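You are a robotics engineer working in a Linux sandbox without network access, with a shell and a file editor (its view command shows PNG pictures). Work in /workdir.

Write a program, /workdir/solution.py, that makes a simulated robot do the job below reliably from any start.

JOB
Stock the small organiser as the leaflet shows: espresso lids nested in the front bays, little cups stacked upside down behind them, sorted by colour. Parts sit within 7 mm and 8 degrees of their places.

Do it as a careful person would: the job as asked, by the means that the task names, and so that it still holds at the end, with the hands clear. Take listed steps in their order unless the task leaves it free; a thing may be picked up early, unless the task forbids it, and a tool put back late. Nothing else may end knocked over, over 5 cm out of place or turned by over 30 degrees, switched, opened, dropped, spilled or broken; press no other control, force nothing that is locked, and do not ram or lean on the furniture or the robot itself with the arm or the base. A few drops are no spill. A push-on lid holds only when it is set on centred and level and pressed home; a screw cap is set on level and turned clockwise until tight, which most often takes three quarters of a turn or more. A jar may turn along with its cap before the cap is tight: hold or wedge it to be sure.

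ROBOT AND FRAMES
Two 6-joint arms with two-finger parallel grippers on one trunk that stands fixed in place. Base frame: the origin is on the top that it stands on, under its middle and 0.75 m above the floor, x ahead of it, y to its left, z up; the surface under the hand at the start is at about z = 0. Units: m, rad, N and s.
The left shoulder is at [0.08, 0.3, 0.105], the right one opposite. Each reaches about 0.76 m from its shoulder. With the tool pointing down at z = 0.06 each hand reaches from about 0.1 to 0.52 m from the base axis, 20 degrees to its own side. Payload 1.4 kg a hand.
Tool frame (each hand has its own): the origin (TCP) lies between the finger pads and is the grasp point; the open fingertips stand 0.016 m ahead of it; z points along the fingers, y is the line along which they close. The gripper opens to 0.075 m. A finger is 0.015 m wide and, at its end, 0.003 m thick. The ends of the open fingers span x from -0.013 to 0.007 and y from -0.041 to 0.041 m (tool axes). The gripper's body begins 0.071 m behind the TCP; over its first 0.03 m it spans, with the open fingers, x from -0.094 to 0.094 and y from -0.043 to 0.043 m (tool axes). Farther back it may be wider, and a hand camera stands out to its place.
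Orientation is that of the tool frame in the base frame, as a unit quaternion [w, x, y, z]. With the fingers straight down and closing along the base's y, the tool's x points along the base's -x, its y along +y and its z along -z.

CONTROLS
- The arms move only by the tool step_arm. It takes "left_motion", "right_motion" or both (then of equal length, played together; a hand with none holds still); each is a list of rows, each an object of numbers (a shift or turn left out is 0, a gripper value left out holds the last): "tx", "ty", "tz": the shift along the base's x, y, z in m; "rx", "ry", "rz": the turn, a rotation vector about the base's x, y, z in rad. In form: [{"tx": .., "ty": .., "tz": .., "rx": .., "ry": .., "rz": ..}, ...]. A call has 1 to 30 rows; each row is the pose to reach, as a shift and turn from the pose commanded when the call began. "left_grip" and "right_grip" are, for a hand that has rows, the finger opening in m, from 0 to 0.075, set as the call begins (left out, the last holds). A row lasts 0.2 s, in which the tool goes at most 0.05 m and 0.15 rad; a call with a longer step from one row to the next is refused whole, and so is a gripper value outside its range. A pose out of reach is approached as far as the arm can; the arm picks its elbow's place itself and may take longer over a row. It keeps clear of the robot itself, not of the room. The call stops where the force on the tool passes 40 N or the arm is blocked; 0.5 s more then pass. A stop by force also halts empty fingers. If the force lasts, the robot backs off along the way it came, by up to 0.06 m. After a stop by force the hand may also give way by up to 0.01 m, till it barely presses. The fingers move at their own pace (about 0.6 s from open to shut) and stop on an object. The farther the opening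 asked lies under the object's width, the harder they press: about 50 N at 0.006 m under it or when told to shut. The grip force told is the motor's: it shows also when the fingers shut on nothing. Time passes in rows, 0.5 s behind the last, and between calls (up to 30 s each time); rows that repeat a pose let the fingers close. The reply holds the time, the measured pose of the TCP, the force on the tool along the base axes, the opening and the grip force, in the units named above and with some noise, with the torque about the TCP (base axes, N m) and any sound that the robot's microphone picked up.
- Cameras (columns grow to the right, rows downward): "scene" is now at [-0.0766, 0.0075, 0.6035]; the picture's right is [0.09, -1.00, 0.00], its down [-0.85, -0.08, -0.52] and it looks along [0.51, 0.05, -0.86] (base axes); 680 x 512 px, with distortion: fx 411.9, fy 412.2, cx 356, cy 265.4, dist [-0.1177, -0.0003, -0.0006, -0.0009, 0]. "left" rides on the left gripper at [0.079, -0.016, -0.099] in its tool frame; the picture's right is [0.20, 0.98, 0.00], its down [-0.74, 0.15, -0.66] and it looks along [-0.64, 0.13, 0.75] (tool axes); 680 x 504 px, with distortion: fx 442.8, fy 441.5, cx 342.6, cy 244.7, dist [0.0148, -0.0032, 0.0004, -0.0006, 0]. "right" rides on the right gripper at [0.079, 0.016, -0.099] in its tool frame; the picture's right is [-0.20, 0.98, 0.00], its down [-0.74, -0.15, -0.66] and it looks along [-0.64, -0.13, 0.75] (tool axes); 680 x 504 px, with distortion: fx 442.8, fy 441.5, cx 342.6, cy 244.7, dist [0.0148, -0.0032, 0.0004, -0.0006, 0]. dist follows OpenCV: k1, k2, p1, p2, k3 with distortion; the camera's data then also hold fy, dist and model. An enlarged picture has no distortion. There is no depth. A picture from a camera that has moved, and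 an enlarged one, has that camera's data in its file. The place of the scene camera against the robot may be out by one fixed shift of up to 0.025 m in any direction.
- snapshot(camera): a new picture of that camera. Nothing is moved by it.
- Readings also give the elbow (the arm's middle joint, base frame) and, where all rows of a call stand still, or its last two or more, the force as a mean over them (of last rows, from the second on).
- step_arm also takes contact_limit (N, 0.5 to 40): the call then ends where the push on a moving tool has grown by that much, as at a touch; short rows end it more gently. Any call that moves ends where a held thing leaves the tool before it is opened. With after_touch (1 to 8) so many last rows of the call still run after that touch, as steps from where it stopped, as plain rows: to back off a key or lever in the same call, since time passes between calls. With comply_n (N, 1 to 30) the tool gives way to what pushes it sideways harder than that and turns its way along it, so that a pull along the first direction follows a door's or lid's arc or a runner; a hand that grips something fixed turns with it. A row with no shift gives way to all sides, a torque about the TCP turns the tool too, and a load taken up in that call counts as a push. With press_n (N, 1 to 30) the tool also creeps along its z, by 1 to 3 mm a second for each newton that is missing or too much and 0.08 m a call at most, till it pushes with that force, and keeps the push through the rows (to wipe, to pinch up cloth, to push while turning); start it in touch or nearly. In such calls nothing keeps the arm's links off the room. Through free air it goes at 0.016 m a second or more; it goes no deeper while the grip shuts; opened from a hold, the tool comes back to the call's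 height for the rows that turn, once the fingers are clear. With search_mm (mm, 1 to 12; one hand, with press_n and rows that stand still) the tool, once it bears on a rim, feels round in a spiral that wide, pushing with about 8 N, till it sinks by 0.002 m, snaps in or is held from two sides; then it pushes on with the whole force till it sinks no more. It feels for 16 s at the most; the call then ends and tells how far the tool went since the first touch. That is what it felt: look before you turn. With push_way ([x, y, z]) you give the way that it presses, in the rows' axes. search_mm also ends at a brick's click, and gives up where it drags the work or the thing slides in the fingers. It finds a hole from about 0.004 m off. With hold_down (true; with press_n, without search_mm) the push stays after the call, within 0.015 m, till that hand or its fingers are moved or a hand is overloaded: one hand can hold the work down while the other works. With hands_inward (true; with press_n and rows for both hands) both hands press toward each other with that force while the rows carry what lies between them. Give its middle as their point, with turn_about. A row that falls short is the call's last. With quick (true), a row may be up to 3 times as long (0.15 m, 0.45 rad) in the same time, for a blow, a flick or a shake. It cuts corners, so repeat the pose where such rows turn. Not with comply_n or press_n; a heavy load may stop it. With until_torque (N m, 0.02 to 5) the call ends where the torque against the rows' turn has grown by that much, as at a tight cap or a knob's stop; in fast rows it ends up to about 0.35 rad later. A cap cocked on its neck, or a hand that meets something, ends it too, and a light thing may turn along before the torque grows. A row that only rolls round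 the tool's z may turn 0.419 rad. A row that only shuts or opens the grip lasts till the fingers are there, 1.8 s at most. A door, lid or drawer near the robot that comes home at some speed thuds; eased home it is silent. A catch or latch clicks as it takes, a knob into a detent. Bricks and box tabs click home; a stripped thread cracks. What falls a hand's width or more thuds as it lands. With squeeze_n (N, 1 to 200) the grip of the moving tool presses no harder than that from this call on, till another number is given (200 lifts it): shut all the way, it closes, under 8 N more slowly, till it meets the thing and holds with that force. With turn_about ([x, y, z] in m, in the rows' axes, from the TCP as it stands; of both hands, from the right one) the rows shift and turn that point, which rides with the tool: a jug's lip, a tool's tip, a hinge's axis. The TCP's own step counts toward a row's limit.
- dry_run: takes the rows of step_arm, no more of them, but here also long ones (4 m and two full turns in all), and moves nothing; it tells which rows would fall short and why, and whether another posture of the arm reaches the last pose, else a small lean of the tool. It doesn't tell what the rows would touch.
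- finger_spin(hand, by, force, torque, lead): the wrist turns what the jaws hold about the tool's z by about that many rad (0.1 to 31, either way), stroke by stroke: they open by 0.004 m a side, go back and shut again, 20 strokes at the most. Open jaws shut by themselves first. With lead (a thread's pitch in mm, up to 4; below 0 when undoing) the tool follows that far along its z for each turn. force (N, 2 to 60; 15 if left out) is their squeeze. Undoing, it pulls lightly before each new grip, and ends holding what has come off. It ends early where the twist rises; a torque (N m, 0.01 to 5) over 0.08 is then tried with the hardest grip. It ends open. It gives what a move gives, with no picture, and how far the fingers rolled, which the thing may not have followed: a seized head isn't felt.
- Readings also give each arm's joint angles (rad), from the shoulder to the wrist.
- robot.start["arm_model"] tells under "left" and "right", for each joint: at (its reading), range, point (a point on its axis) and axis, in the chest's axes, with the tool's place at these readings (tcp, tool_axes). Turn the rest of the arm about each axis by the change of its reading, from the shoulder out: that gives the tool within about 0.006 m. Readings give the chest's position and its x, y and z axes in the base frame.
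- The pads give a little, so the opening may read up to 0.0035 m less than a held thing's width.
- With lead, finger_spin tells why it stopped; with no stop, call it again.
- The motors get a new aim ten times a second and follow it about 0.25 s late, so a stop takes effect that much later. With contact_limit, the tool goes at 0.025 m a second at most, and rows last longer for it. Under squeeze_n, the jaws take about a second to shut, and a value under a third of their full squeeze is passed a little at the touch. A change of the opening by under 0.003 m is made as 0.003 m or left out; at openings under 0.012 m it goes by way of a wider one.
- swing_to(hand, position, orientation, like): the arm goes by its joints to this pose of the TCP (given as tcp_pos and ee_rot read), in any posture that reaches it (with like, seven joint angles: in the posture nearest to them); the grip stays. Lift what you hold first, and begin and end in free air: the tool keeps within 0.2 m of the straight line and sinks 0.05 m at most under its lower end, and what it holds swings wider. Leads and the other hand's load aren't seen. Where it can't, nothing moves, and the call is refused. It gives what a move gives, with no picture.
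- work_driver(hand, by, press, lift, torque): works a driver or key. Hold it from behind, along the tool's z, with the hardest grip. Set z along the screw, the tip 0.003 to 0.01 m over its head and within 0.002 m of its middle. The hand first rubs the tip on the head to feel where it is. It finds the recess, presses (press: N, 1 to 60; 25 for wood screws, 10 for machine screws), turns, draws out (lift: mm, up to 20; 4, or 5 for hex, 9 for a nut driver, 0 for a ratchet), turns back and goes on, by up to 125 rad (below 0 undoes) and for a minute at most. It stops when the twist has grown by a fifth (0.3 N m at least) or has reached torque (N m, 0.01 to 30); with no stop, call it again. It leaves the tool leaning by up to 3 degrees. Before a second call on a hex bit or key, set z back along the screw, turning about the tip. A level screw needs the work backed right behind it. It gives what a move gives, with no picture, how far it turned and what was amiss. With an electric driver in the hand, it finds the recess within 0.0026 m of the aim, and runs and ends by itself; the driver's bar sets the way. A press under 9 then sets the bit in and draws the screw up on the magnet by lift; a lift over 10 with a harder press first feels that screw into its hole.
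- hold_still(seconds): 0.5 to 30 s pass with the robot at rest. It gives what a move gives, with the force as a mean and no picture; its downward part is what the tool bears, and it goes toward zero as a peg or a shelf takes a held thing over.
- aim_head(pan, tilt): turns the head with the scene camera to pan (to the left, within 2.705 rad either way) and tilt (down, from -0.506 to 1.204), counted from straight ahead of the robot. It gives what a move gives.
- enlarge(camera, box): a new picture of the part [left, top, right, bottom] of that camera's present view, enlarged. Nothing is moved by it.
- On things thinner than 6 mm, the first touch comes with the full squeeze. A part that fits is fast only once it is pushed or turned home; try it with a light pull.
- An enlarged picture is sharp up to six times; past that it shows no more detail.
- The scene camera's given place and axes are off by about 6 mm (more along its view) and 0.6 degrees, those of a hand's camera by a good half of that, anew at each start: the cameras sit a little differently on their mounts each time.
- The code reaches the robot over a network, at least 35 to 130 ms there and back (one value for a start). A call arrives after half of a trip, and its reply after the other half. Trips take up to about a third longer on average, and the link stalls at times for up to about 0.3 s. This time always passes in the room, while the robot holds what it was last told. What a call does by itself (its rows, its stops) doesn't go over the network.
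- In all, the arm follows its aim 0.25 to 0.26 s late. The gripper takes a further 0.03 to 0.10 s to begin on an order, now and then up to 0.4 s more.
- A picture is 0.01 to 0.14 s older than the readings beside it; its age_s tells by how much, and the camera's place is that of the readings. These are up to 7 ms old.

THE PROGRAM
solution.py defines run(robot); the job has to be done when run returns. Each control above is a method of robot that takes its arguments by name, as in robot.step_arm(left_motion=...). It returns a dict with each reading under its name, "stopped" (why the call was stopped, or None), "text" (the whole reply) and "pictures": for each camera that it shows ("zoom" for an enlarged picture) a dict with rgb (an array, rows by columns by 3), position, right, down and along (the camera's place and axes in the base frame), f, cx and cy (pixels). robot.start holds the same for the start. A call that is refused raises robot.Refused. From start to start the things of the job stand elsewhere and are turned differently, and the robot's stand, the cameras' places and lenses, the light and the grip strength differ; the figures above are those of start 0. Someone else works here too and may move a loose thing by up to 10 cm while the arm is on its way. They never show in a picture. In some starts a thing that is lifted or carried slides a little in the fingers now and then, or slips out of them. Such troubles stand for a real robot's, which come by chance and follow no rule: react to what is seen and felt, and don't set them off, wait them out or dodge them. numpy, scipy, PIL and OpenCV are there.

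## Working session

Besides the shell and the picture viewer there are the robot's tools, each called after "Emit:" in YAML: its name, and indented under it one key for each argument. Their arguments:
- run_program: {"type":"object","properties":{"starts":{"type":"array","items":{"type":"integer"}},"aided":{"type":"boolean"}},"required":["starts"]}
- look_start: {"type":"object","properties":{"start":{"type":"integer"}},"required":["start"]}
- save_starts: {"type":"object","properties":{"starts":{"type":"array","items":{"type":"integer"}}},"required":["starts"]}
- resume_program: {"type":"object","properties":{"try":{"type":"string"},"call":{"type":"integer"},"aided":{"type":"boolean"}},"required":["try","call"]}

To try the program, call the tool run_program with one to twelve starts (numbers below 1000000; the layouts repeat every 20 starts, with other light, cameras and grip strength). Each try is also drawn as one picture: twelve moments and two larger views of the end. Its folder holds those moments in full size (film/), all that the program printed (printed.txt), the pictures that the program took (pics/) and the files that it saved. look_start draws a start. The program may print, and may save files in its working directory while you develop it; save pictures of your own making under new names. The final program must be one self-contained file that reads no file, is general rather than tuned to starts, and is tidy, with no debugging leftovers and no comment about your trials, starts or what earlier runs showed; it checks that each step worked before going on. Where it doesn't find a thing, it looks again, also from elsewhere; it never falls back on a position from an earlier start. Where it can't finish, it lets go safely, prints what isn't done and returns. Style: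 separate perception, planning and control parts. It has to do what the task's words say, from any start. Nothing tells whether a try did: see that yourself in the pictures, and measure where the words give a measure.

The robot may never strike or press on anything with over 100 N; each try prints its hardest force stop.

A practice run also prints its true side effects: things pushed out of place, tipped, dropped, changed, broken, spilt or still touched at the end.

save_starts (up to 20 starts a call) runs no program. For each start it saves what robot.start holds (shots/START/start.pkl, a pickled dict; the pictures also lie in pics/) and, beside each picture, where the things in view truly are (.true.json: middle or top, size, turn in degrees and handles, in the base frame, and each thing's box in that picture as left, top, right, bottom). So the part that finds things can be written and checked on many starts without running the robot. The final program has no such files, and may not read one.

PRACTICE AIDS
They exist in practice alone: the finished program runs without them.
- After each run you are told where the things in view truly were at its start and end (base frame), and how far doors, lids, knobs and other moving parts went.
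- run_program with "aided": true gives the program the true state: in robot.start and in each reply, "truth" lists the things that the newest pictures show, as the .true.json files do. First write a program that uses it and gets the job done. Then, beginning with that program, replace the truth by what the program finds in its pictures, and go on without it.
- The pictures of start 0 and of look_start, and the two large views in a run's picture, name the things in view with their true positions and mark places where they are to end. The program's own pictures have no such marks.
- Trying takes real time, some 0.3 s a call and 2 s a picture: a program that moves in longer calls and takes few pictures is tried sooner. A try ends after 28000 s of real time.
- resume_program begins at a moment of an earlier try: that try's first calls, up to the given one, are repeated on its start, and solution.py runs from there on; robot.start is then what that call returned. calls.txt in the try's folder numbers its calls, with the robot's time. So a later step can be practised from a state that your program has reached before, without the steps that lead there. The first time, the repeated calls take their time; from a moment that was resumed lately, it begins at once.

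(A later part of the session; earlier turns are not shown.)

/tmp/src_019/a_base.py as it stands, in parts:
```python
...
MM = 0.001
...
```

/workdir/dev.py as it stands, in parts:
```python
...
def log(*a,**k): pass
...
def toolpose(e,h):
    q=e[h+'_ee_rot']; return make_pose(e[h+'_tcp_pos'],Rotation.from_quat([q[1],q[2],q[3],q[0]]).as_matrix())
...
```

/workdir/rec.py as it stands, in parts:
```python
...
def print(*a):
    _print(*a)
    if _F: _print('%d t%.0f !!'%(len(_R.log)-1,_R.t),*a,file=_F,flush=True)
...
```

```bash
cd /workdir; export OMP_NUM_THREADS=1; cat > t43.py <<'EOF'
from dev import *
rec=pickle.load(open('runs/019_start61/log.pkl','rb'))
for k in (642,643,646,657,658,661,672,676,684,687,695,706,719,723):
    n,a,r=rec[k]
    if n!='step_arm': continue
    P=toolpose(r,'left'); print(k,P[:3,3]/MM,'z',P[:3,2],r['left_joint angles'],[l for l in r['text'].split('\n') if 'reach' in l or 'short' in l][:1])
m=rec[0][2]['arm_model']['left']
for k,v in m.items(): print(k,np.array(v))
print(rec[643][2]['text'])
EOF
python t43.py; grep -n "MOVE white lid at (0.1[78].*, 0.[23]" -A14 runs/01[46]_start21/dev.txt runs/0{08,09,10}_start1/dev.txt 2>/dev/null| grep -v 'TRUE\|mark mark' | cut -c1-170 | head -60
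```

```text
643 [169.1 287.1  35.7] z [-0.36  0.3  -0.88] [0.391, 0.087, 0.0, 2.314, 1.211, 1.71, -0.148] ["left hand out of reach, approached as far as the arm can: row 3 (row 3: the arm would meet the robot's body; short by 0.009 m and 0.017 rad)"]
646 [169.1 287.2  35.7] z [-0.36  0.3  -0.88] [0.391, 0.087, 0.0, 2.314, 1.211, 1.71, -0.148] ["left hand out of reach, approached as far as the arm can: row 1 (row 1: the arm would meet the robot's body; short by 0.004 m and 0.0 rad)"]
657 [169.7 286.4  31.6] z [-0.37  0.3  -0.88] [0.391, 0.113, 0.0, 2.313, 1.201, 1.709, -0.147] []
658 [169.8 286.5  31.7] z [-0.37  0.3  -0.88] [0.391, 0.113, 0.0, 2.313, 1.201, 1.709, -0.148] ["left hand out of reach, approached as far as the arm can: row 2 (row 2: the arm would meet the robot's body; short by 0.005 m and 0.0 rad)"]
661 [169.7 286.5  31.7] z [-0.37  0.3  -0.88] [0.391, 0.113, 0.0, 2.313, 1.201, 1.709, -0.148] ["left hand out of reach, approached as far as the arm can: row 2 (row 2: the arm would meet the robot's body; short by 0.005 m and 0.0 rad)"]
672 [168.1 287.4  28.7] z [-0.43  0.24 -0.87] [0.3, 0.143, 0.0, 2.302, 1.201, 1.672, -0.075] []
676 [168.1 287.4  28.1] z [-0.43  0.24 -0.87] [0.3, 0.145, 0.0, 2.304, 1.197, 1.672, -0.075] ["left hand out of reach, approached as far as the arm can: row 1 (row 1: the arm would meet the robot's body; short by 0.003 m and 0.0 rad)"]
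684 [169.5 288.2  53.5] z [-0.07  0.33 -0.94] [0.661, -0.244, 0.0, 2.436, 1.21, 1.791, -0.532] ["left hand out of reach, approached as far as the arm can: row 2 (row 2: the arm would meet the robot's body; short by 0.006 m and 0.0 rad)"]
687 [169.3 288.3  52.3] z [-0.06  0.33 -0.94] [0.661, -0.244, 0.0, 2.442, 1.206, 1.791, -0.532] ["left hand out of reach, approached as far as the arm can: row 1 (row 1: the arm would meet the robot's body; short by 0.007 m and 0.017 rad)"]
695 [168.6 283.8  76.3] z [-0.04  0.33 -0.94] [0.721, -0.291, 0.0, 2.374, 1.314, 1.796, -0.541] ["left hand out of reach, approached as far as the arm can: row 2 (row 2: the arm would meet the robot's body; short by 0.028 m and 0.0 rad)"]
706 [165.5 272.7  72.5] z [ 0.01  0.49 -0.87] [0.942, -0.145, 0.0, 2.375, 1.33, 1.876, -0.473] ["left hand out of reach, approached as far as the arm can: row 2 (row 2: the arm would meet the robot's body; short by 0.028 m and 0.017 rad)"]
719 [168.8 287.   30.5] z [-0.38  0.31 -0.87] [0.396, 0.124, 0.0, 2.314, 1.199, 1.714, -0.147] ["left hand out of reach, approached as far as the arm can: row 3 (row 3: the arm would meet the robot's body; short by 0.003 m and 0.0 rad)"]
723 [168.7 286.9  30.5] z [-0.38  0.31 -0.87] [0.396, 0.124, 0.0, 2.314, 1.199, 1.714, -0.145] ["left hand out of reach, approached as far as the arm can: row 1 (row 1: the arm would meet the robot's body; short by 0.004 m and 0.0 rad)"]
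at [0.21 0.45 0.   1.29 1.42 1.56 0.21]
range [[-2.58  3.02]
 [-1.54  2.06]
 [ 0.    0.  ]
 [ 0.03  3.05]
 [-1.54  1.54]
 [ 0.03  3.11]
 [-2.06  2.06]]
point [[ 0.06  0.3  -0.04]
 [ 0.08  0.3   0.  ]
 [ 0.08  0.3   0.  ]
 [ 0.19  0.27  0.24]
 [ 0.44  0.22  0.26]
 [ 0.47  0.21  0.18]
 [ 0.44  0.22  0.15]]
axis [[ 0.    0.   -1.  ]
 [ 0.21  0.98  0.  ]
 [ 0.    0.    0.  ]
 [ 0.21  0.98  0.  ]
 [ 0.21  0.98  0.  ]
 [ 0.98 -0.21 -0.01]
 [ 0.02  0.    1.  ]]
slides [False False False False False False False]
tcp [0.39 0.22 0.02]
tool_axes [[-1.    0.    0.02]
 [ 0.    1.   -0.  ]
 [-0.02 -0.   -1.  ]]
time_s: 1062.8
left_tcp_pos: [0.1691, 0.2871, 0.0357]
left_ee_rot: [-0.223, 0.275, 0.93, 0.096]
left_force: [0.6, -0.2, 0.7]
left_ft_torque: [0.0, 0.01, -0.03]
left_finger_gap: 0.075
left_grip_force: 0.1
left_joint angles: [0.391, 0.087, 0.0, 2.314, 1.211, 1.71, -0.148]
left_elbow: [0.1001, 0.284, 0.3681]
left hand out of reach, approached as far as the arm can: row 3 (row 3: the arm would meet the robot's body; short by 0.009 m and 0.017 rad)
right_tcp_pos: [0.1383, -0.4563, 0.1492]
right_ee_rot: [0.025, 0.583, 0.812, -0.025]
right_force: [0.1, 0.4, -0.3]
right_ft_torque: [0.02, -0.01, -0.02]
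right_finger_gap: 0.075
right_grip_force: 0.0
right_joint angles: [-1.119, -0.262, 0.0, 1.946, 1.389, 1.592, 0.126]
right_elbow: [0.0389, -0.2568, 0.36]
left joints allow a turn about the tool's z of: [1.396, 0.0]
chest position: [0.0001, 0.0001, 0.105]
chest axes: [[1.0, 0.0, 0.0], [0.0, 1.0, 0.0], [0.0, 0.0, 1.0]]
head pan, tilt: [-0.002, 0.951]
runs/014_start21/dev.txt:370:398 t668 MOVE white lid at (0.182, 0.283) left lean -10 yaw -71 -> 5 [130. 120.] cost 22.7
runs/014_start21/dev.txt-371-401 t684 locate s0.72 v1.00 [ 0.8  0.4  0.5 -0.7 -1.4  0. ] {'again': False}
runs/014_start21/dev.txt-373-402 t685 STOP gap 75.0/0.0 Fz -0.7 {'stop': None}
runs/014_start21/dev.txt-374-403 t686 STOP gap 75.0/0.1 Fz 0.1 {'stop': None}
runs/014_start21/dev.txt-375-404 t687 STOP gap 75.0/0.1 Fz -0.1 {'stop': None}
runs/014_start21/dev.txt-376-405 t688 STOP gap 75.0/0.2 Fz 1.2 {'stop': None}
runs/014_start21/dev.txt-377-405 t688 !! Trying again, because the left arm does not get to where it should.
runs/014_start21/dev.txt-378-407 t693 survey org [287.3  14.4] -0.2 loose 1 all True 
--
runs/014_start21/dev.txt:389:407 t693 MOVE white lid at (0.182, 0.283) left lean -10 yaw -71 -> -80 [270. 240.] cost 26.8
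runs/014_start21/dev.txt-390-410 t710 locate s0.72 v1.00 [ 0.7  0.4  0.3 -0.3 -1.5  0.1] {'again': False}
runs/014_start21/dev.txt-392-411 t711 STOP gap 75.0/0.1 Fz 0.8 {'stop': None}
runs/014_start21/dev.txt-393-412 t712 STOP gap 75.0/0.1 Fz 0.0 {'stop': None}
runs/014_start21/dev.txt-394-413 t712 STOP gap 75.0/0.1 Fz 0.1 {'stop': None}
runs/014_start21/dev.txt-395-414 t713 STOP gap 75.0/0.0 Fz -0.8 {'stop': None}
runs/014_start21/dev.txt-396-414 t713 !! Trying again, because the left arm does not get to where it should.
runs/014_start21/dev.txt-397-417 t720 survey org [287.3  14.4] -0.2 loose 1 all True 
--
runs/014_start21/dev.txt:408:417 t720 MOVE white lid at (0.182, 0.283) left lean -10 yaw 59 -> 10 [330. 200.] cost 30.2
runs/014_start21/dev.txt-409-420 t738 locate s0.68 v1.00 [-0.2  1.8 -0.2 -0.4  0.1 -0. ] {'again': False}
runs/014_start21/dev.txt-411-421 t739 STOP gap 75.0/0.2 Fz -0.5 {'stop': None}
runs/014_start21/dev.txt-412-422 t740 STOP gap 75.0/0.1 Fz -0.5 {'stop': None}
runs/014_start21/dev.txt-413-423 t741 STOP gap 75.0/0.0 Fz 1.3 {'stop': None}
runs/014_start21/dev.txt-414-424 t741 STOP gap 75.0/0.1 Fz 0.4 {'stop': None}
runs/014_start21/dev.txt-415-424 t741 !! Trying again, because the left arm does not get to where it should.
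runs/014_start21/dev.txt-416-427 t749 survey org [287.3  14.4] -0.2 loose 1 all True 
--
runs/014_start21/dev.txt:427:427 t749 MOVE white lid at (0.182, 0.283) left lean -10 yaw -70 -> 5 [130. 120.] cost 31.8
runs/014_start21/dev.txt-428-430 t765 locate s0.72 v1.00 [ 0.8  0.9  0.7 -1.2 -0.8  0. ] {'again': False}
runs/014_start21/dev.txt-430-431 t767 STOP gap 75.0/0.0 Fz 0.6 {'stop': None}
runs/014_start21/dev.txt-431-432 t768 STOP gap 75.0/0.1 Fz 1.1 {'stop': None}
runs/014_start21/dev.txt-432-433 t768 STOP gap 75.0/0.1 Fz 0.2 {'stop': None}
runs/014_start21/dev.txt-433-434 t769 STOP gap 75.0/0.1 Fz 0.3 {'stop': None}
runs/014_start21/dev.txt-434-434 t769 !! Trying again, because the left arm does not get to where it should.
runs/014_start21/dev.txt-435-436 t774 survey org [287.3  14.4] -0.2 loose 1 all True 
--
runs/014_start21/dev.txt:446:436 t774 MOVE white lid at (0.182, 0.283) left lean -10 yaw 58 -> 10 [330. 200.] cost 33.8
runs/014_start21/dev.txt-447-439 t790 locate s0.66 v1.00 [ 0.4  1.8 -0.9 -0.4  0.1 -0. ] {'again': False}
runs/014_start21/dev.txt-449-442 t792 locate s0.70 v1.00 [-1.2 -1.3  2.1 -0.6  0.1 -0. ] {'again': True}
runs/014_start21/dev.txt-451-443 t793 down [  0.   -0.3 -15.8  -0.2   0.7   0.1] gap 74.7/0.1 Fz 11.2
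runs/014_start21/dev.txt-452-444 t795 down [  0.3   0.7 -13.5   0.6   0.6   0.1] gap 74.0/0.0 Fz 27.4
runs/014_start21/dev.txt-453-444 t795 !! Trying again, because something is in the left hand's way.
runs/014_start21/dev.txt-454-446 t798 STOP gap 75.0/0.1 Fz -0.7 {'stop': None}
runs/014_start21/dev.txt-455-449 t805 survey org [287.3  14.4] -0.2 loose 1 all True 
--
runs/014_start21/dev.txt:466:449 t805 MOVE white lid at (0.182, 0.283) left lean -10 yaw -71 -> 10 [130. -80.] cost 35.6
runs/014_start21/dev.txt-467-452 t821 locate s0.71 v1.00 [ 0.3  0.6  0.3 -0.4 -1.4  0.2] {'again': False}
runs/014_start21/dev.txt-469-453 t823 STOP gap 75.0/0.0 Fz 0.2 {'stop': None}
runs/014_start21/dev.txt-470-454 t824 STOP gap 75.0/0.0 Fz 0.3 {'stop': None}
runs/014_start21/dev.txt-471-455 t824 STOP gap 75.0/0.1 Fz 0.7 {'stop': None}
runs/014_start21/dev.txt-472-456 t825 STOP gap 75.0/0.1 Fz -0.2 {'stop': None}
runs/014_start21/dev.txt-473-456 t825 !! Trying again, because the left arm does not get to where it should.
runs/014_start21/dev.txt-474-459 t832 survey org [287.3  14.4] -0.2 loose 1 all True 
--
runs/014_start21/dev.txt:485:459 t832 MOVE white lid at (0.182, 0.283) left lean -10 yaw 59 -> 10 [330. 200.] cost 37.0
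runs/014_start21/dev.txt-486-462 t849 locate s0.62 v1.00 [ 0.2  1.1  0.1 -0.7 -0.2 -0. ] {'again': False}
runs/014_start21/dev.txt-488-463 t850 STOP gap 75.0/0.0 Fz 0.2 {'stop': None}
runs/014_start21/dev.txt-489-464 t850 STOP gap 75.0/0.0 Fz -0.2 {'stop': None}
runs/014_start21/dev.txt-490-465 t851 STOP gap 75.0/0.1 Fz -0.3 {'stop': None}
runs/014_start21/dev.txt-491-466 t852 STOP gap 75.0/0.0 Fz 1.2 {'stop': None}
```

```bash
cd /workdir; ls; wc -l src/*; cat build.sh
```

```text
__pycache__
build.sh
dev.py
dump.py
e.py
ed.py
explib.py
fingerposes.pkl
geo1.py
geo2.py
geo3.py
geo4.py
insp.pkl
kin.py
mont.py
pics
pv.py
rec.py
runs
shots
solution.py
src
start0
t1.py
t10.py
t11.py
t12.py
t13.py
t14.py
t15.py
t16.py
t17.py
t18.py
t19.py
t2.py
t20.py
t21.py
t22.py
t23.py
t24.py
t25.py
t26.py
t27.py
t28.py
t29.py
t3.py
t30.py
t31.py
t32.py
t33.py
t34.py
t35.py
t36.py
t37.py
t38.py
t39.py
t4.py
t40.py
t41.py
t42.py
t43.py
t5.py
t6.py
t7.py
t8.py
t9.py
v
   91 src/a_base.py
  258 src/b_shapes.py
  185 src/c_edges.py
  109 src/d_parts.py
  337 src/e_survey.py
  138 src/f_arm_model.py
  285 src/g_planner.py
  183 src/h_control.py
  281 src/i_job.py
 1867 total
#!/bin/bash
# dev build (default) or final build
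cd /workdir
if [ "$1" = final ]; then cat src/*.py | grep -v '#DEV$' | sed -e :a -e '/^\n*$/{$d;N;ba' -e '}' > solution.py; else cat src/*.py rec.py $2 > solution.py; fi
python -m py_compile solution.py && wc -l solution.py
```

```bash
cd /workdir; cat src/a_base.py src/b_shapes.py src/c_edges.py
```

```text
"""Stocks the small organiser with espresso cups and lids as its leaflet shows.

Perception fits the outlines of known shapes to the edges in the pictures.
Planning chooses the hand, the grasp and the way for each part.
Control moves the arms, and the job at the end of the file ties the three together.
"""
import itertools
from dataclasses import dataclass

import cv2
import numpy as np
from scipy import ndimage
from scipy.spatial.transform import Rotation

MM = 0.001
DEG = np.pi / 180
UP = np.array([0.0, 0.0, 1.0])
HANDS = ("left", "right")


# =============================================================================
# Poses (4 x 4 matrices)
# =============================================================================

def make_pose(position=(0, 0, 0), rotation=None):
    pose = np.eye(4)
    pose[:3, 3] = position
    if rotation is not None:
        pose[:3, :3] = rotation
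    return pose


def turn(vector):
    return cv2.Rodrigues(np.asarray(vector, float))[0]


def turn_vector(rotation):
    return Rotation.from_matrix(rotation).as_rotvec()


def upright(position, yaw=0.0):
    return make_pose(position, turn(yaw * UP))


def inverse(pose):
    return make_pose(-pose[:3, :3].T @ pose[:3, 3], pose[:3, :3].T)


def apply(pose, points):
    """Points carried by a pose; with a stack of poses, one result for each."""
    points = np.asarray(points, float)
    if pose.ndim == 3 and points.ndim == 2:
        return points @ pose[:, :3, :3].transpose(0, 2, 1) + pose[:, None, :3, 3]
    return points @ np.swapaxes(pose[..., :3, :3], -1, -2) + pose[..., :3, 3]


def moved(pose, step):
    """The pose shifted by step[:3] and turned about its own origin by step[3:]."""
    return make_pose(pose[:3, 3] + step[:3], turn(step[3:]) @ pose[:3, :3])


def shifted(pose, shift):
    return make_pose(pose[:3, 3] + shift, pose[:3, :3])


def spun(pose, angle):
    """The pose turned about its own z."""
    return pose @ upright((0, 0, 0), angle)


def difference(goal, pose):
    """The step that moves pose to goal."""
    return np.r_[goal[:3, 3] - pose[:3, 3], turn_vector(goal[:3, :3] @ pose[:3, :3].T)]


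def yaw_of(pose):
    return np.arctan2(pose[1, 0] - pose[0, 1], pose[0, 0] + pose[1, 1])


def angle_between(a, b):
    return np.arctan2(np.linalg.norm(np.cross(a, b)), np.dot(a, b))


def wrap(angle, period=2 * np.pi):
    return (angle + period / 2) % period - period / 2


def ring(radius, height, angles):
    return np.c_[radius * np.cos(angles), radius * np.sin(angles), np.full(len(angles), height)]


# =============================================================================
# Shapes of the things (each has its origin in the middle of its foot)
# =============================================================================

def sample_lines(lines, pitch):
    """Evenly spaced points on straight lines, with the lines' directions."""
    points, tangents = [], []
    for a, b in lines:
        a, b = np.asarray(a, float), np.asarray(b, float)
        length = np.linalg.norm(b - a)
        count = max(int(length / pitch), 1)
        points.append(a + np.outer((np.arange(count) + 0.5) / count, b - a))
        tangents.append(np.tile((b - a) / length, (count, 1)))
    return np.vstack(points), np.vstack(tangents)


@dataclass(frozen=True)
class RoundShape:
    """A thing like a cut cone that stands on a short, slightly wider rim."""
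    name: str
    radius: float        # of the rim
    rim_height: float
    cone_radius: float   # of the cone where it leaves the rim
    top_radius: float
    height: float
    face_radius: float   # of the crease that runs round the top face
    pitch: float         # from one to the next in a stack
    period: float        # the turn after which it looks the same again

    def outline(self, eye):
        """The edges to be seen from eye: points and their directions."""
        facing, distance = np.arctan2(eye[1], eye[0]), np.hypot(eye[0], eye[1]) + 1e-9
        slope = (self.cone_radius - self.top_radius) / (self.height - self.rim_height)
        flank = np.arccos(np.clip((self.top_radius - slope * (eye[2] - self.height)) / distance, -1, 1))
        skirt = np.arccos(np.clip(self.radius / distance, -1, 1))
        angles = wrap(np.linspace(0, 2 * np.pi, 96, endpoint=False) + 0.01)
        side = np.abs(angles)
        arcs = [(self.radius, 0.0, angles[side < skirt]),
                (self.radius, self.rim_height, angles[(side > skirt) & (side < flank)]),
                (self.top_radius, self.height, angles[side > flank]),
                (self.face_radius, self.height, angles[side < flank][::2])]
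        points = [ring(r, z, facing + a) for r, z, a in arcs]
        tangents = [ring(1, 0, facing + a + np.pi / 2) for _, _, a in arcs]
        if flank < 0.9 * np.pi:
            ends = np.array([facing - flank, facing + flank])
            lines = zip(ring(self.cone_radius, self.rim_height, ends), ring(self.top_radius, self.height, ends))
            flanks = sample_lines(lines, 2.5 * MM)
            points.append(flanks[0])
            tangents.append(flanks[1])
        return np.vstack(points), np.vstack(tangents)

    def hull(self):
        angles = np.linspace(0, 2 * np.pi, 24, endpoint=False)
        return np.vstack([ring(self.radius, 0, angles), ring(self.radius, self.rim_height, angles),
                          ring(self.top_radius, self.height, angles)])

    def distance(self, points):
        """About how far points lie outside it."""
        x, y, z = np.moveaxis(points, -1, 0)
        radius = np.interp(z, (0, self.height), (self.radius, self.top_radius))
        return np.maximum.reduce([np.hypot(x, y) - radius, z - self.height, -z])


@dataclass(frozen=True)
class SqueezedShape:
    """A round shape that a grip has put out of shape by the matrix warp."""
    whole: RoundShape
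    warp: np.ndarray

    def outline(self, eye):
        points, tangents = self.whole.outline(np.linalg.solve(self.warp, eye))
        return points @ self.warp.T, tangents @ self.warp.T


@dataclass(frozen=True)
class CrownShape:
    """What shows of a round shape that stands in a bay."""
    whole: RoundShape

    def outline(self, eye):
        points, tangents = self.whole.outline(eye)
        upper = points[:, 2] > 7.4 * MM
        return points[upper], tangents[upper]


@dataclass(frozen=True)
class OrganiserShape:
    """The organiser: x runs from its low front to its high back, y to the left."""
    half_depth: float = 78.3 * MM
    half_width: float = 100.5 * MM
    foot: float = 2.5 * MM
    front_height: float = 35.1 * MM
    height: float = 66.1 * MM
    knee: float = 19.7 * MM
    notch_height: float = 18.9 * MM
    notch_from: float = 28.1 * MM
    notch_to: float = 71.8 * MM
    wall: float = 3.0 * MM
    cross_height: float = 48.0 * MM    # of the wall between the front and the back bays
    middle_drop: float = 3.0 * MM      # of the wall between the left and the right bays, below the sides

    def outline(self, eye):
        a, b, low, high = self.half_depth, self.half_width, self.front_height, self.height
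        inner = b - self.wall
        lines = [((x, -inner, high), (x, inner, high)) for x in (a, a - self.wall)]
        front = [(0, low), (self.notch_from, low), (self.notch_from, self.notch_height),
                 (self.notch_to, self.notch_height), (self.notch_to, low), (inner, low)]
        for s in (-1, 1):
            edges = [[(-a, s * y, z) for y, z in front]]
            edges += [[(-a, s * y, low), (self.knee, s * y, high), (a, s * y, high)] for y in (b, inner)]
            half = s * self.wall / 2
            edges += [[(x, half, z - self.middle_drop) for x, z in ((-a, low), (self.knee, high), (a, high))],
                      [(half, y, self.cross_height) for y in (-inner, inner)]]
            for edge in edges:
                lines += zip(edge, edge[1:])
            if s * eye[1] > b + 0.02:
                lines.append(((-a, s * b, self.foot), (a, s * b, self.foot)))
            if s * eye[1] > b or eye[0] > a:
                lines.append(((a, s * b, self.foot), (a, s * b, high)))
            if eye[0] < -a:
                lines += [((-a, s * y, self.foot), (-a, s * y, low)) for y in (b, inner)]
        if eye[0] < -a - 0.02:
            lines.append(((-a, -b, self.foot), (-a, b, self.foot)))
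        return sample_lines(lines, 3 * MM)

    def hull(self):
        a, b = self.half_depth, self.half_width
        side = [(-a, 0), (a, 0), (a, self.height), (self.knee, self.height), (-a, self.front_height)]
        return np.array([(x, y, z) for x, z in side for y in (-b, b)])

    def distance(self, points):
        """About how far points lie outside it, if it were solid."""
        x, y, z = np.moveaxis(points, -1, 0)
        top = np.interp(x, (-self.half_depth, self.knee), (self.front_height, self.height))
        return np.maximum.reduce([np.abs(x) - self.half_depth, np.abs(y) - self.half_width, z - top])


@dataclass(frozen=True)
class BigOrganiserShape(OrganiserShape):
    """The big organiser, which is only in the way. Tall cups stand in its back bays."""
    half_depth: float = 145 * MM
    half_width: float = 127 * MM
    front_height: float = 54 * MM
    height: float = 136 * MM
    knee: float = 36 * MM
    cups: tuple = ((91 * MM, -70 * MM), (91 * MM, 70 * MM))
    cup_radius: float = 45 * MM
    cup_top: float = 240 * MM

    def outline(self, eye):
        a, b, near = self.half_depth, self.half_width, np.copysign(self.half_width, eye[1])
        edges = [[(-a, y, self.front_height), (self.knee, y, self.height), (a, y, self.height)] for y in (-b, b)]
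        edges += [[(-a, near, self.front_height), (-a, near, self.foot), (a, near, self.foot), (a, near, self.height)],
                  [(-a, -b, self.foot), (-a, b, self.foot)]]
        return sample_lines([line for edge in edges for line in zip(edge, edge[1:])], 5 * MM)

    def cup_hulls(self):
        angles = np.linspace(0, 2 * np.pi, 12, endpoint=False)
        return [np.vstack([ring(self.cup_radius, z, angles) for z in (self.height, self.cup_top)]) + (x, y, 0)
                for x, y in self.cups]

    def distance(self, points):
        to_axes = np.linalg.norm(points[..., None, :2] - self.cups, axis=-1).min(-1)
        return np.minimum(super().distance(points), np.maximum(to_axes - self.cup_radius, points[..., 2] - self.cup_top))


@dataclass(frozen=True)
class BoardShape:
    """The board with the leaflet on it, which leans back along x."""
    half_width: float = 211 * MM
    length: float = 305 * MM
    lean: float = 30 * DEG
    plan_view: tuple = (-194 * MM, -53 * MM, 4 * MM, 119 * MM)    # the leaflet's dark square

    def _corners(self, right, left, low, high):
        return np.array([(up * np.sin(self.lean), y, up * np.cos(self.lean))
                         for y, up in ((right, low), (left, low), (left, high), (right, high))])

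    def outline(self, eye):
        frames = self.hull(), self._corners(*self.plan_view)
        return sample_lines([line for frame in frames for line in zip(frame, np.roll(frame, 1, 0))], 7 * MM)

    def hull(self):
        return self._corners(-self.half_width, self.half_width, 0, self.length)

    def distance(self, points):
        x, y, z = np.moveaxis(points, -1, 0)
        return np.maximum(np.abs(y) - self.half_width, z * np.sin(self.lean) - x * np.cos(self.lean))


@dataclass(frozen=True)
class FingersShape:
    """The two fingers in the tool frame, at an opening of gap."""
    gap: float

    # One finger's outline as its hand camera sees it (mm; y counts outward from the pad).
    EDGES = (((6.2, 2.5, 13.5), (6.4, 7.0, -13.0)), ((6.4, 7.0, -13.0), (6.7, 12.3, -26.2)),
             ((-6.0, 0, 15.1), (-23.0, 0, -5.0)), ((-23.0, 0, -5.0), (-34.7, 0, -30.0)),
             ((5.0, 0, 15.3), (-6.0, 0, 15.1)), ((5.0, 0, 15.3), (5.0, 1.2, 15.3)))
    # Two convex pieces that hold the finger.
    PIECES = (((7, 0, 16), (7, 2.6, 16), (-6, 0, 16), (-6, 2.6, 16), (7, 7, -13), (7, 0, -13), (-23, 0, -5),
               (-27, 0, -13), (-20, 7, -13)),
              ((7, 7, -13), (7, 0, -13), (-27, 0, -13), (-20, 7, -13), (8, 0, -60), (8, 25, -60),
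               (-48, 0, -60), (-48, 25, -60), (-35, 0, -30)))

    def _both(self, points):
        points = np.array(points) * MM + (0, self.gap / 2, 0)
        return [points, points * (1, -1, 1)]

    def outline(self, eye):
        return sample_lines(np.vstack(self._both(self.EDGES)), 2 * MM)

    def hulls(self):
        rail = np.array(list(itertools.product((22, -50), (-75, 75), (-68, -90)))) * MM
        return [hull for piece in self.PIECES for hull in self._both(piece)] + [rail]


LID = RoundShape("lid", 32.5 * MM, 4.0 * MM, 31.3 * MM, 27.2 * MM, 14.8 * MM, 26.0 * MM, 5.5 * MM, 2 * np.pi)
CUP = RoundShape("cup", 30.9 * MM, 2.2 * MM, 30.4 * MM, 22.5 * MM, 62.0 * MM, 22.1 * MM, 12.0 * MM, np.pi)
ORGANISER = OrganiserShape()
BIG_ORGANISER = BigOrganiserShape()
BOARD = BoardShape()


# The marks by which a part's turn is told: the lid's sip hole, and the cup's print
# (degrees round the axis and mm above the rim; it repeats after half a turn).
SIP_HOLE_AT = 19.8 * MM
SIP_HOLE_HALF_SIZE = (4.8 * MM, 2.3 * MM)
CUP_PATCH = (127, 8, 165, 24)
CUP_SPRIG = (((78, 49), (99, 42), (82, 44)), ((47, 36), (70, 43), (64, 37)), ((73, 36), (98, 28), (80, 29)),
             ((47, 22), (69, 29), (63, 23)), ((72, 22), (97, 14), (79, 15)), ((47, 8), (70, 16), (64, 9)),
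             ((73, 55), (77, 45), (77, 39), (66, 10), (77, 39), (77, 45)))


@dataclass(frozen=True)
class Bay:
    """One step of the leaflet: so many parts of one shape and colour, stacked at a place in the organiser."""
    shape: RoundShape
    colour: str
    count: int
    floor: tuple    # its middle

    def seat(self, level):
        return make_pose(self.floor + level * self.shape.pitch * UP)

    def own(self, parts):
        return [part for part in parts if part.shape is self.shape and part.colour == self.colour]

    def __str__(self):
        return f"{self.colour} {self.shape.name}s"


ALLOWED_SHIFT, ALLOWED_TURN = 7 * MM, 8 * DEG
BAY_HALF_SIZE = np.array([36.8, 48.0]) * MM
LEAFLET = (Bay(CUP, "white", 2, (38.3 * MM, 49.5 * MM, 28 * MM)), Bay(CUP, "brown", 2, (38.3 * MM, -49.5 * MM, 28 * MM)),
           Bay(LID, "black", 4, (-38.3 * MM, -49.5 * MM, 6 * MM)), Bay(LID, "white", 3, (-38.3 * MM, 49.5 * MM, 6 * MM)))


# =============================================================================
# Perception: pictures, and outlines fitted to their edges
# =============================================================================

class View:
    """A picture with its lens and the pose of its camera."""

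    def __init__(self, picture, pose=None):
        self.rgb = np.asarray(picture["rgb"], np.float32)
        self.height, self.width = self.rgb.shape[:2]
        self.focal = np.array([picture["f"], picture.get("fy", picture["f"])])
        self.centre = np.array([picture["cx"], picture["cy"]])
        self.bend = picture["dist"][0] if "dist" in picture else 0.0
        if pose is None:
            axes = np.c_[picture["right"], picture["down"], picture["along"]]
            pose = make_pose(picture["position"], Rotation.from_matrix(axes).as_matrix())
        self.pose = pose
        self.smooth = cv2.GaussianBlur(self.rgb, (0, 0), 1.0)
        self.open = np.zeros((self.height, self.width), np.uint8)
        self.open[3:-3, 3:-3] = 1
        self._edge_maps = {}

    @property
    def eye(self):
        return self.pose[:3, 3]

    def project(self, points):
        local = (np.asarray(points) - self.eye) @ self.pose[:3, :3]
        flat = local[..., :2] / np.maximum(local[..., 2:], 0.005)
        square = np.minimum((flat ** 2).sum(-1, keepdims=True), 2.0)
        return flat * (1 + self.bend * square) * self.focal + self.centre

    def pixel_size(self, point):
        """Metres to a pixel at this point."""
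        return max((point - self.eye) @ self.pose[:3, 2], 0.03) / self.focal[0]

    def silhouette(self, points, margin):
        """A mask of the pixels behind the convex hull of these points."""
        depth, mask = (points - self.eye) @ self.pose[:3, 2] - 0.02, np.zeros_like(self.open)
        front, behind = depth > 0, depth <= 0
        if not front.any():
            return mask > 0
        shares = depth[front, None] / (depth[front, None] - depth[behind])
        cut = points[front, None] + shares[..., None] * (points[behind] - points[front, None])
        pixels = self.project(np.vstack([points[front], cut.reshape(-1, 3)]))
        hull = cv2.convexHull(np.clip(pixels, -20000, 20000).astype(np.int32))
        cv2.fillConvexPoly(mask, hull, 1)
        return cv2.polylines(mask, [hull], True, 1, 2 * margin) > 0

    def cover(self, points, margin=4):
        self.open[self.silhouette(points, margin)] = 0

    def shows(self, pixels):
        u = np.clip(np.rint(pixels[..., 0]), 0, self.width - 1).astype(int)
        v = np.clip(np.rint(pixels[..., 1]), 0, self.height - 1).astype(int)
        return self.open[v, u] > 0

    def read(self, pixels, image=None):
        """Interpolates the image at a grid (rows x columns x 2) of pixels."""
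        image = self.smooth if image is None else image
        return cv2.remap(image, pixels.astype(np.float32), None, cv2.INTER_LINEAR,
                         borderMode=cv2.BORDER_REPLICATE)

    def edge_map(self, blur):
        """Edge strength and doubled edge angle as a vector in each pixel, widened by blur."""
        if blur not in self._edge_maps:
            gx = cv2.Sobel(self.smooth, cv2.CV_32F, 1, 0, scale=1 / 8)
            gy = cv2.Sobel(self.smooth, cv2.CV_32F, 0, 1, scale=1 / 8)
            xx, yy, xy = (gx * gx).mean(2), (gy * gy).mean(2), (gx * gy).mean(2)
            field = np.dstack([xx - yy, 2 * xy]) / (xx + yy + 3.0 ** 2)[..., None]
            self._edge_maps[blur] = cv2.GaussianBlur(field * self.open[..., None], (0, 0), blur)
        return self._edge_maps[blur]


def outline_in(view, shape, pose):
    """The shape's outline as this view would show it: points, their pixels and pixel normals."""
    points, tangents = shape.outline(apply(inverse(pose), view.eye))
    points, tangents = apply(pose, points), tangents @ pose[:3, :3].T
    pixels = view.project(points)
    along = view.project(points + 1e-4 * tangents) - pixels
    along /= np.linalg.norm(along, axis=1, keepdims=True) + 1e-12
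    return points, pixels, np.c_[along[:, 1], -along[:, 0]]


def edges_across(view, pixels, normals, reach):
    """The edges met along each normal within reach pixels: their offsets and strengths (0 to 1)."""
    steps = np.arange(-reach - 2, reach + 3)
    tangents = np.c_[-normals[:, 1], normals[:, 0]]
    line = pixels[:, None] + steps[None, :, None] * normals[:, None]
    sides = [view.read(line + s * tangents[:, None]) for s in (-3, -1, 1, 3)]
    profile = sum(sides) / 4
    slope = np.sqrt(((profile[:, 2:] - profile[:, :-2]) ** 2).mean(2)) / 2
    lengthwise = np.sqrt(((sides[3] - sides[0]) ** 2).mean(2))[:, 2:-2] / 6
    before, middle, after = slope[:, :-2], slope[:, 1:-1], slope[:, 2:]
    peak = (middle > before) & (middle >= after) & view.shows(line[:, 2:-2])
    offsets = steps[2:-2] + np.where(peak, 0.5 * (before - after) / np.minimum(
        before - 2 * middle + after, -1e-6), 0)
    strength = middle ** 2 / (middle ** 2 + 2.0 ** 2 + 4 * lengthwise ** 2)
    return offsets, strength * peak


@dataclass
class Fit:
    pose: np.ndarray
    support: float      # how well edges back the part of the outline that is in view, 0 to 1
    seen: float         # the share of the outline that is in view
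    spread: np.ndarray  # covariance of the pose

    @property
    def merit(self):
        return self.support * self.seen ** 0.5


def belief(shift, tilt, yaw=None, height=None):
    """The covariance of a pose, from its standard deviations."""
    yaw = tilt if yaw is None else yaw
    height = shift if height is None else height
    return np.diag(np.array([shift, shift, height, tilt, tilt, yaw]) ** 2)


def fit_outline(view, shape, pose, spread, start=None, widths=(5, 3, 2, 1.3, 1.0, 0.8)):
    """Draws the outline onto the nearest edges, from a prior pose with the given covariance."""
    prior, pose = pose, pose if start is None else start
    stiffness = np.linalg.inv(spread)
    for width in widths:
        points, pixels, normals = outline_in(view, shape, pose)
        shown = view.shows(pixels)
        if shown.sum() < 12:
            return Fit(prior, 0.0, 0.0, spread)
        points, pixels, normals = points[shown], pixels[shown], normals[shown]
        offsets, strength = edges_across(view, pixels, normals, int(3 * width) + 1)
        push = np.stack([((view.project(points + 1e-4 * axis) - pixels) * normals).sum(1) / 1e-4
                         for axis in np.eye(3)], 1)
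        jacobian = np.c_[push, np.cross(points - pose[:3, 3], push)]
        step, to_prior = np.zeros(6), difference(prior, pose)
        for _ in range(5):
            nearness = strength * np.exp(-0.5 * ((offsets - (jacobian @ step)[:, None]) / width) ** 2)
            total = nearness.sum(1) + 1e-9
            weight = total / (total + 0.2) / (2 * width) ** 2
            aim = (nearness * offsets).sum(1) / total
            information = jacobian.T @ (jacobian * weight[:, None]) + stiffness
            step = np.linalg.solve(information, jacobian.T @ (weight * aim) + stiffness @ to_prior)
        pose = moved(pose, step)
    nearness = strength * np.exp(-0.5 * ((offsets - (jacobian @ step)[:, None]) / 1.2) ** 2)
    return Fit(pose, float(nearness.max(1).mean()), float(shown.mean()), np.linalg.inv(information))


def score_shifts(view, shape, pose, shifts, blur, count=90):
    """How well the picture's edges follow the outline at each of many shifts of the pose."""
    points, _, normals = outline_in(view, shape, pose)
    chosen = np.linspace(0, len(points) - 1, min(count, len(points))).astype(int)
    points, normals = points[chosen], normals[chosen]
    doubled = np.c_[normals[:, 0] ** 2 - normals[:, 1] ** 2, 2 * normals[:, 0] * normals[:, 1]]
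    pixels = view.project(points[None] + shifts[:, None])
    agreement = (view.read(pixels, view.edge_map(blur)) * doubled).sum(2)
    shown = view.shows(pixels)
    return (agreement * shown).sum(1) / np.sqrt(len(points) * np.maximum(shown.sum(1), 1))


def likely_fits(view, shape, pose, spread, reach, depth=0.0, turns=((0, 0, 0),), tries=4):
    """Fits within reach across the line of sight and within depth along it, starting from these turns."""
    sight = pose[:3, 3] - view.eye
    sight /= np.linalg.norm(sight)
    across = np.cross(sight, view.pose[:3, 0])
    across /= np.linalg.norm(across)
    pitch = max(4 * view.pixel_size(pose[:3, 3]), reach / 20)
    flat = pitch * np.arange(-int(reach / pitch), int(reach / pitch) + 1)
    deep = np.linspace(-depth, depth, 2 * int(np.ceil(depth / 0.008)) + 1)
    grid = np.stack(np.meshgrid(flat, flat, deep, indexing="ij"), -1)
    shifts = grid @ np.array([across, np.cross(sight, across), sight])
    starts = []
    for vector in turns:
        turned = pose @ make_pose(rotation=turn(vector))
        scores = score_shifts(view, shape, turned, shifts.reshape(-1, 3), 3).reshape(grid.shape[:3])
        peaks = scores >= ndimage.maximum_filter(scores, (3, 3, 1))
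        starts += [(s, turned, shift) for s, shift in zip(scores[peaks], shifts[peaks])]
    starts.sort(key=lambda start: -start[0])
    return [fit_outline(view, shape, pose, spread, shifted(turned, shift)) for _, turned, shift in starts[:tries]]


def search_outline(*arguments, **options):
    """The best of the likely fits."""
    return max(likely_fits(*arguments, **options), key=lambda fit: fit.merit)
```

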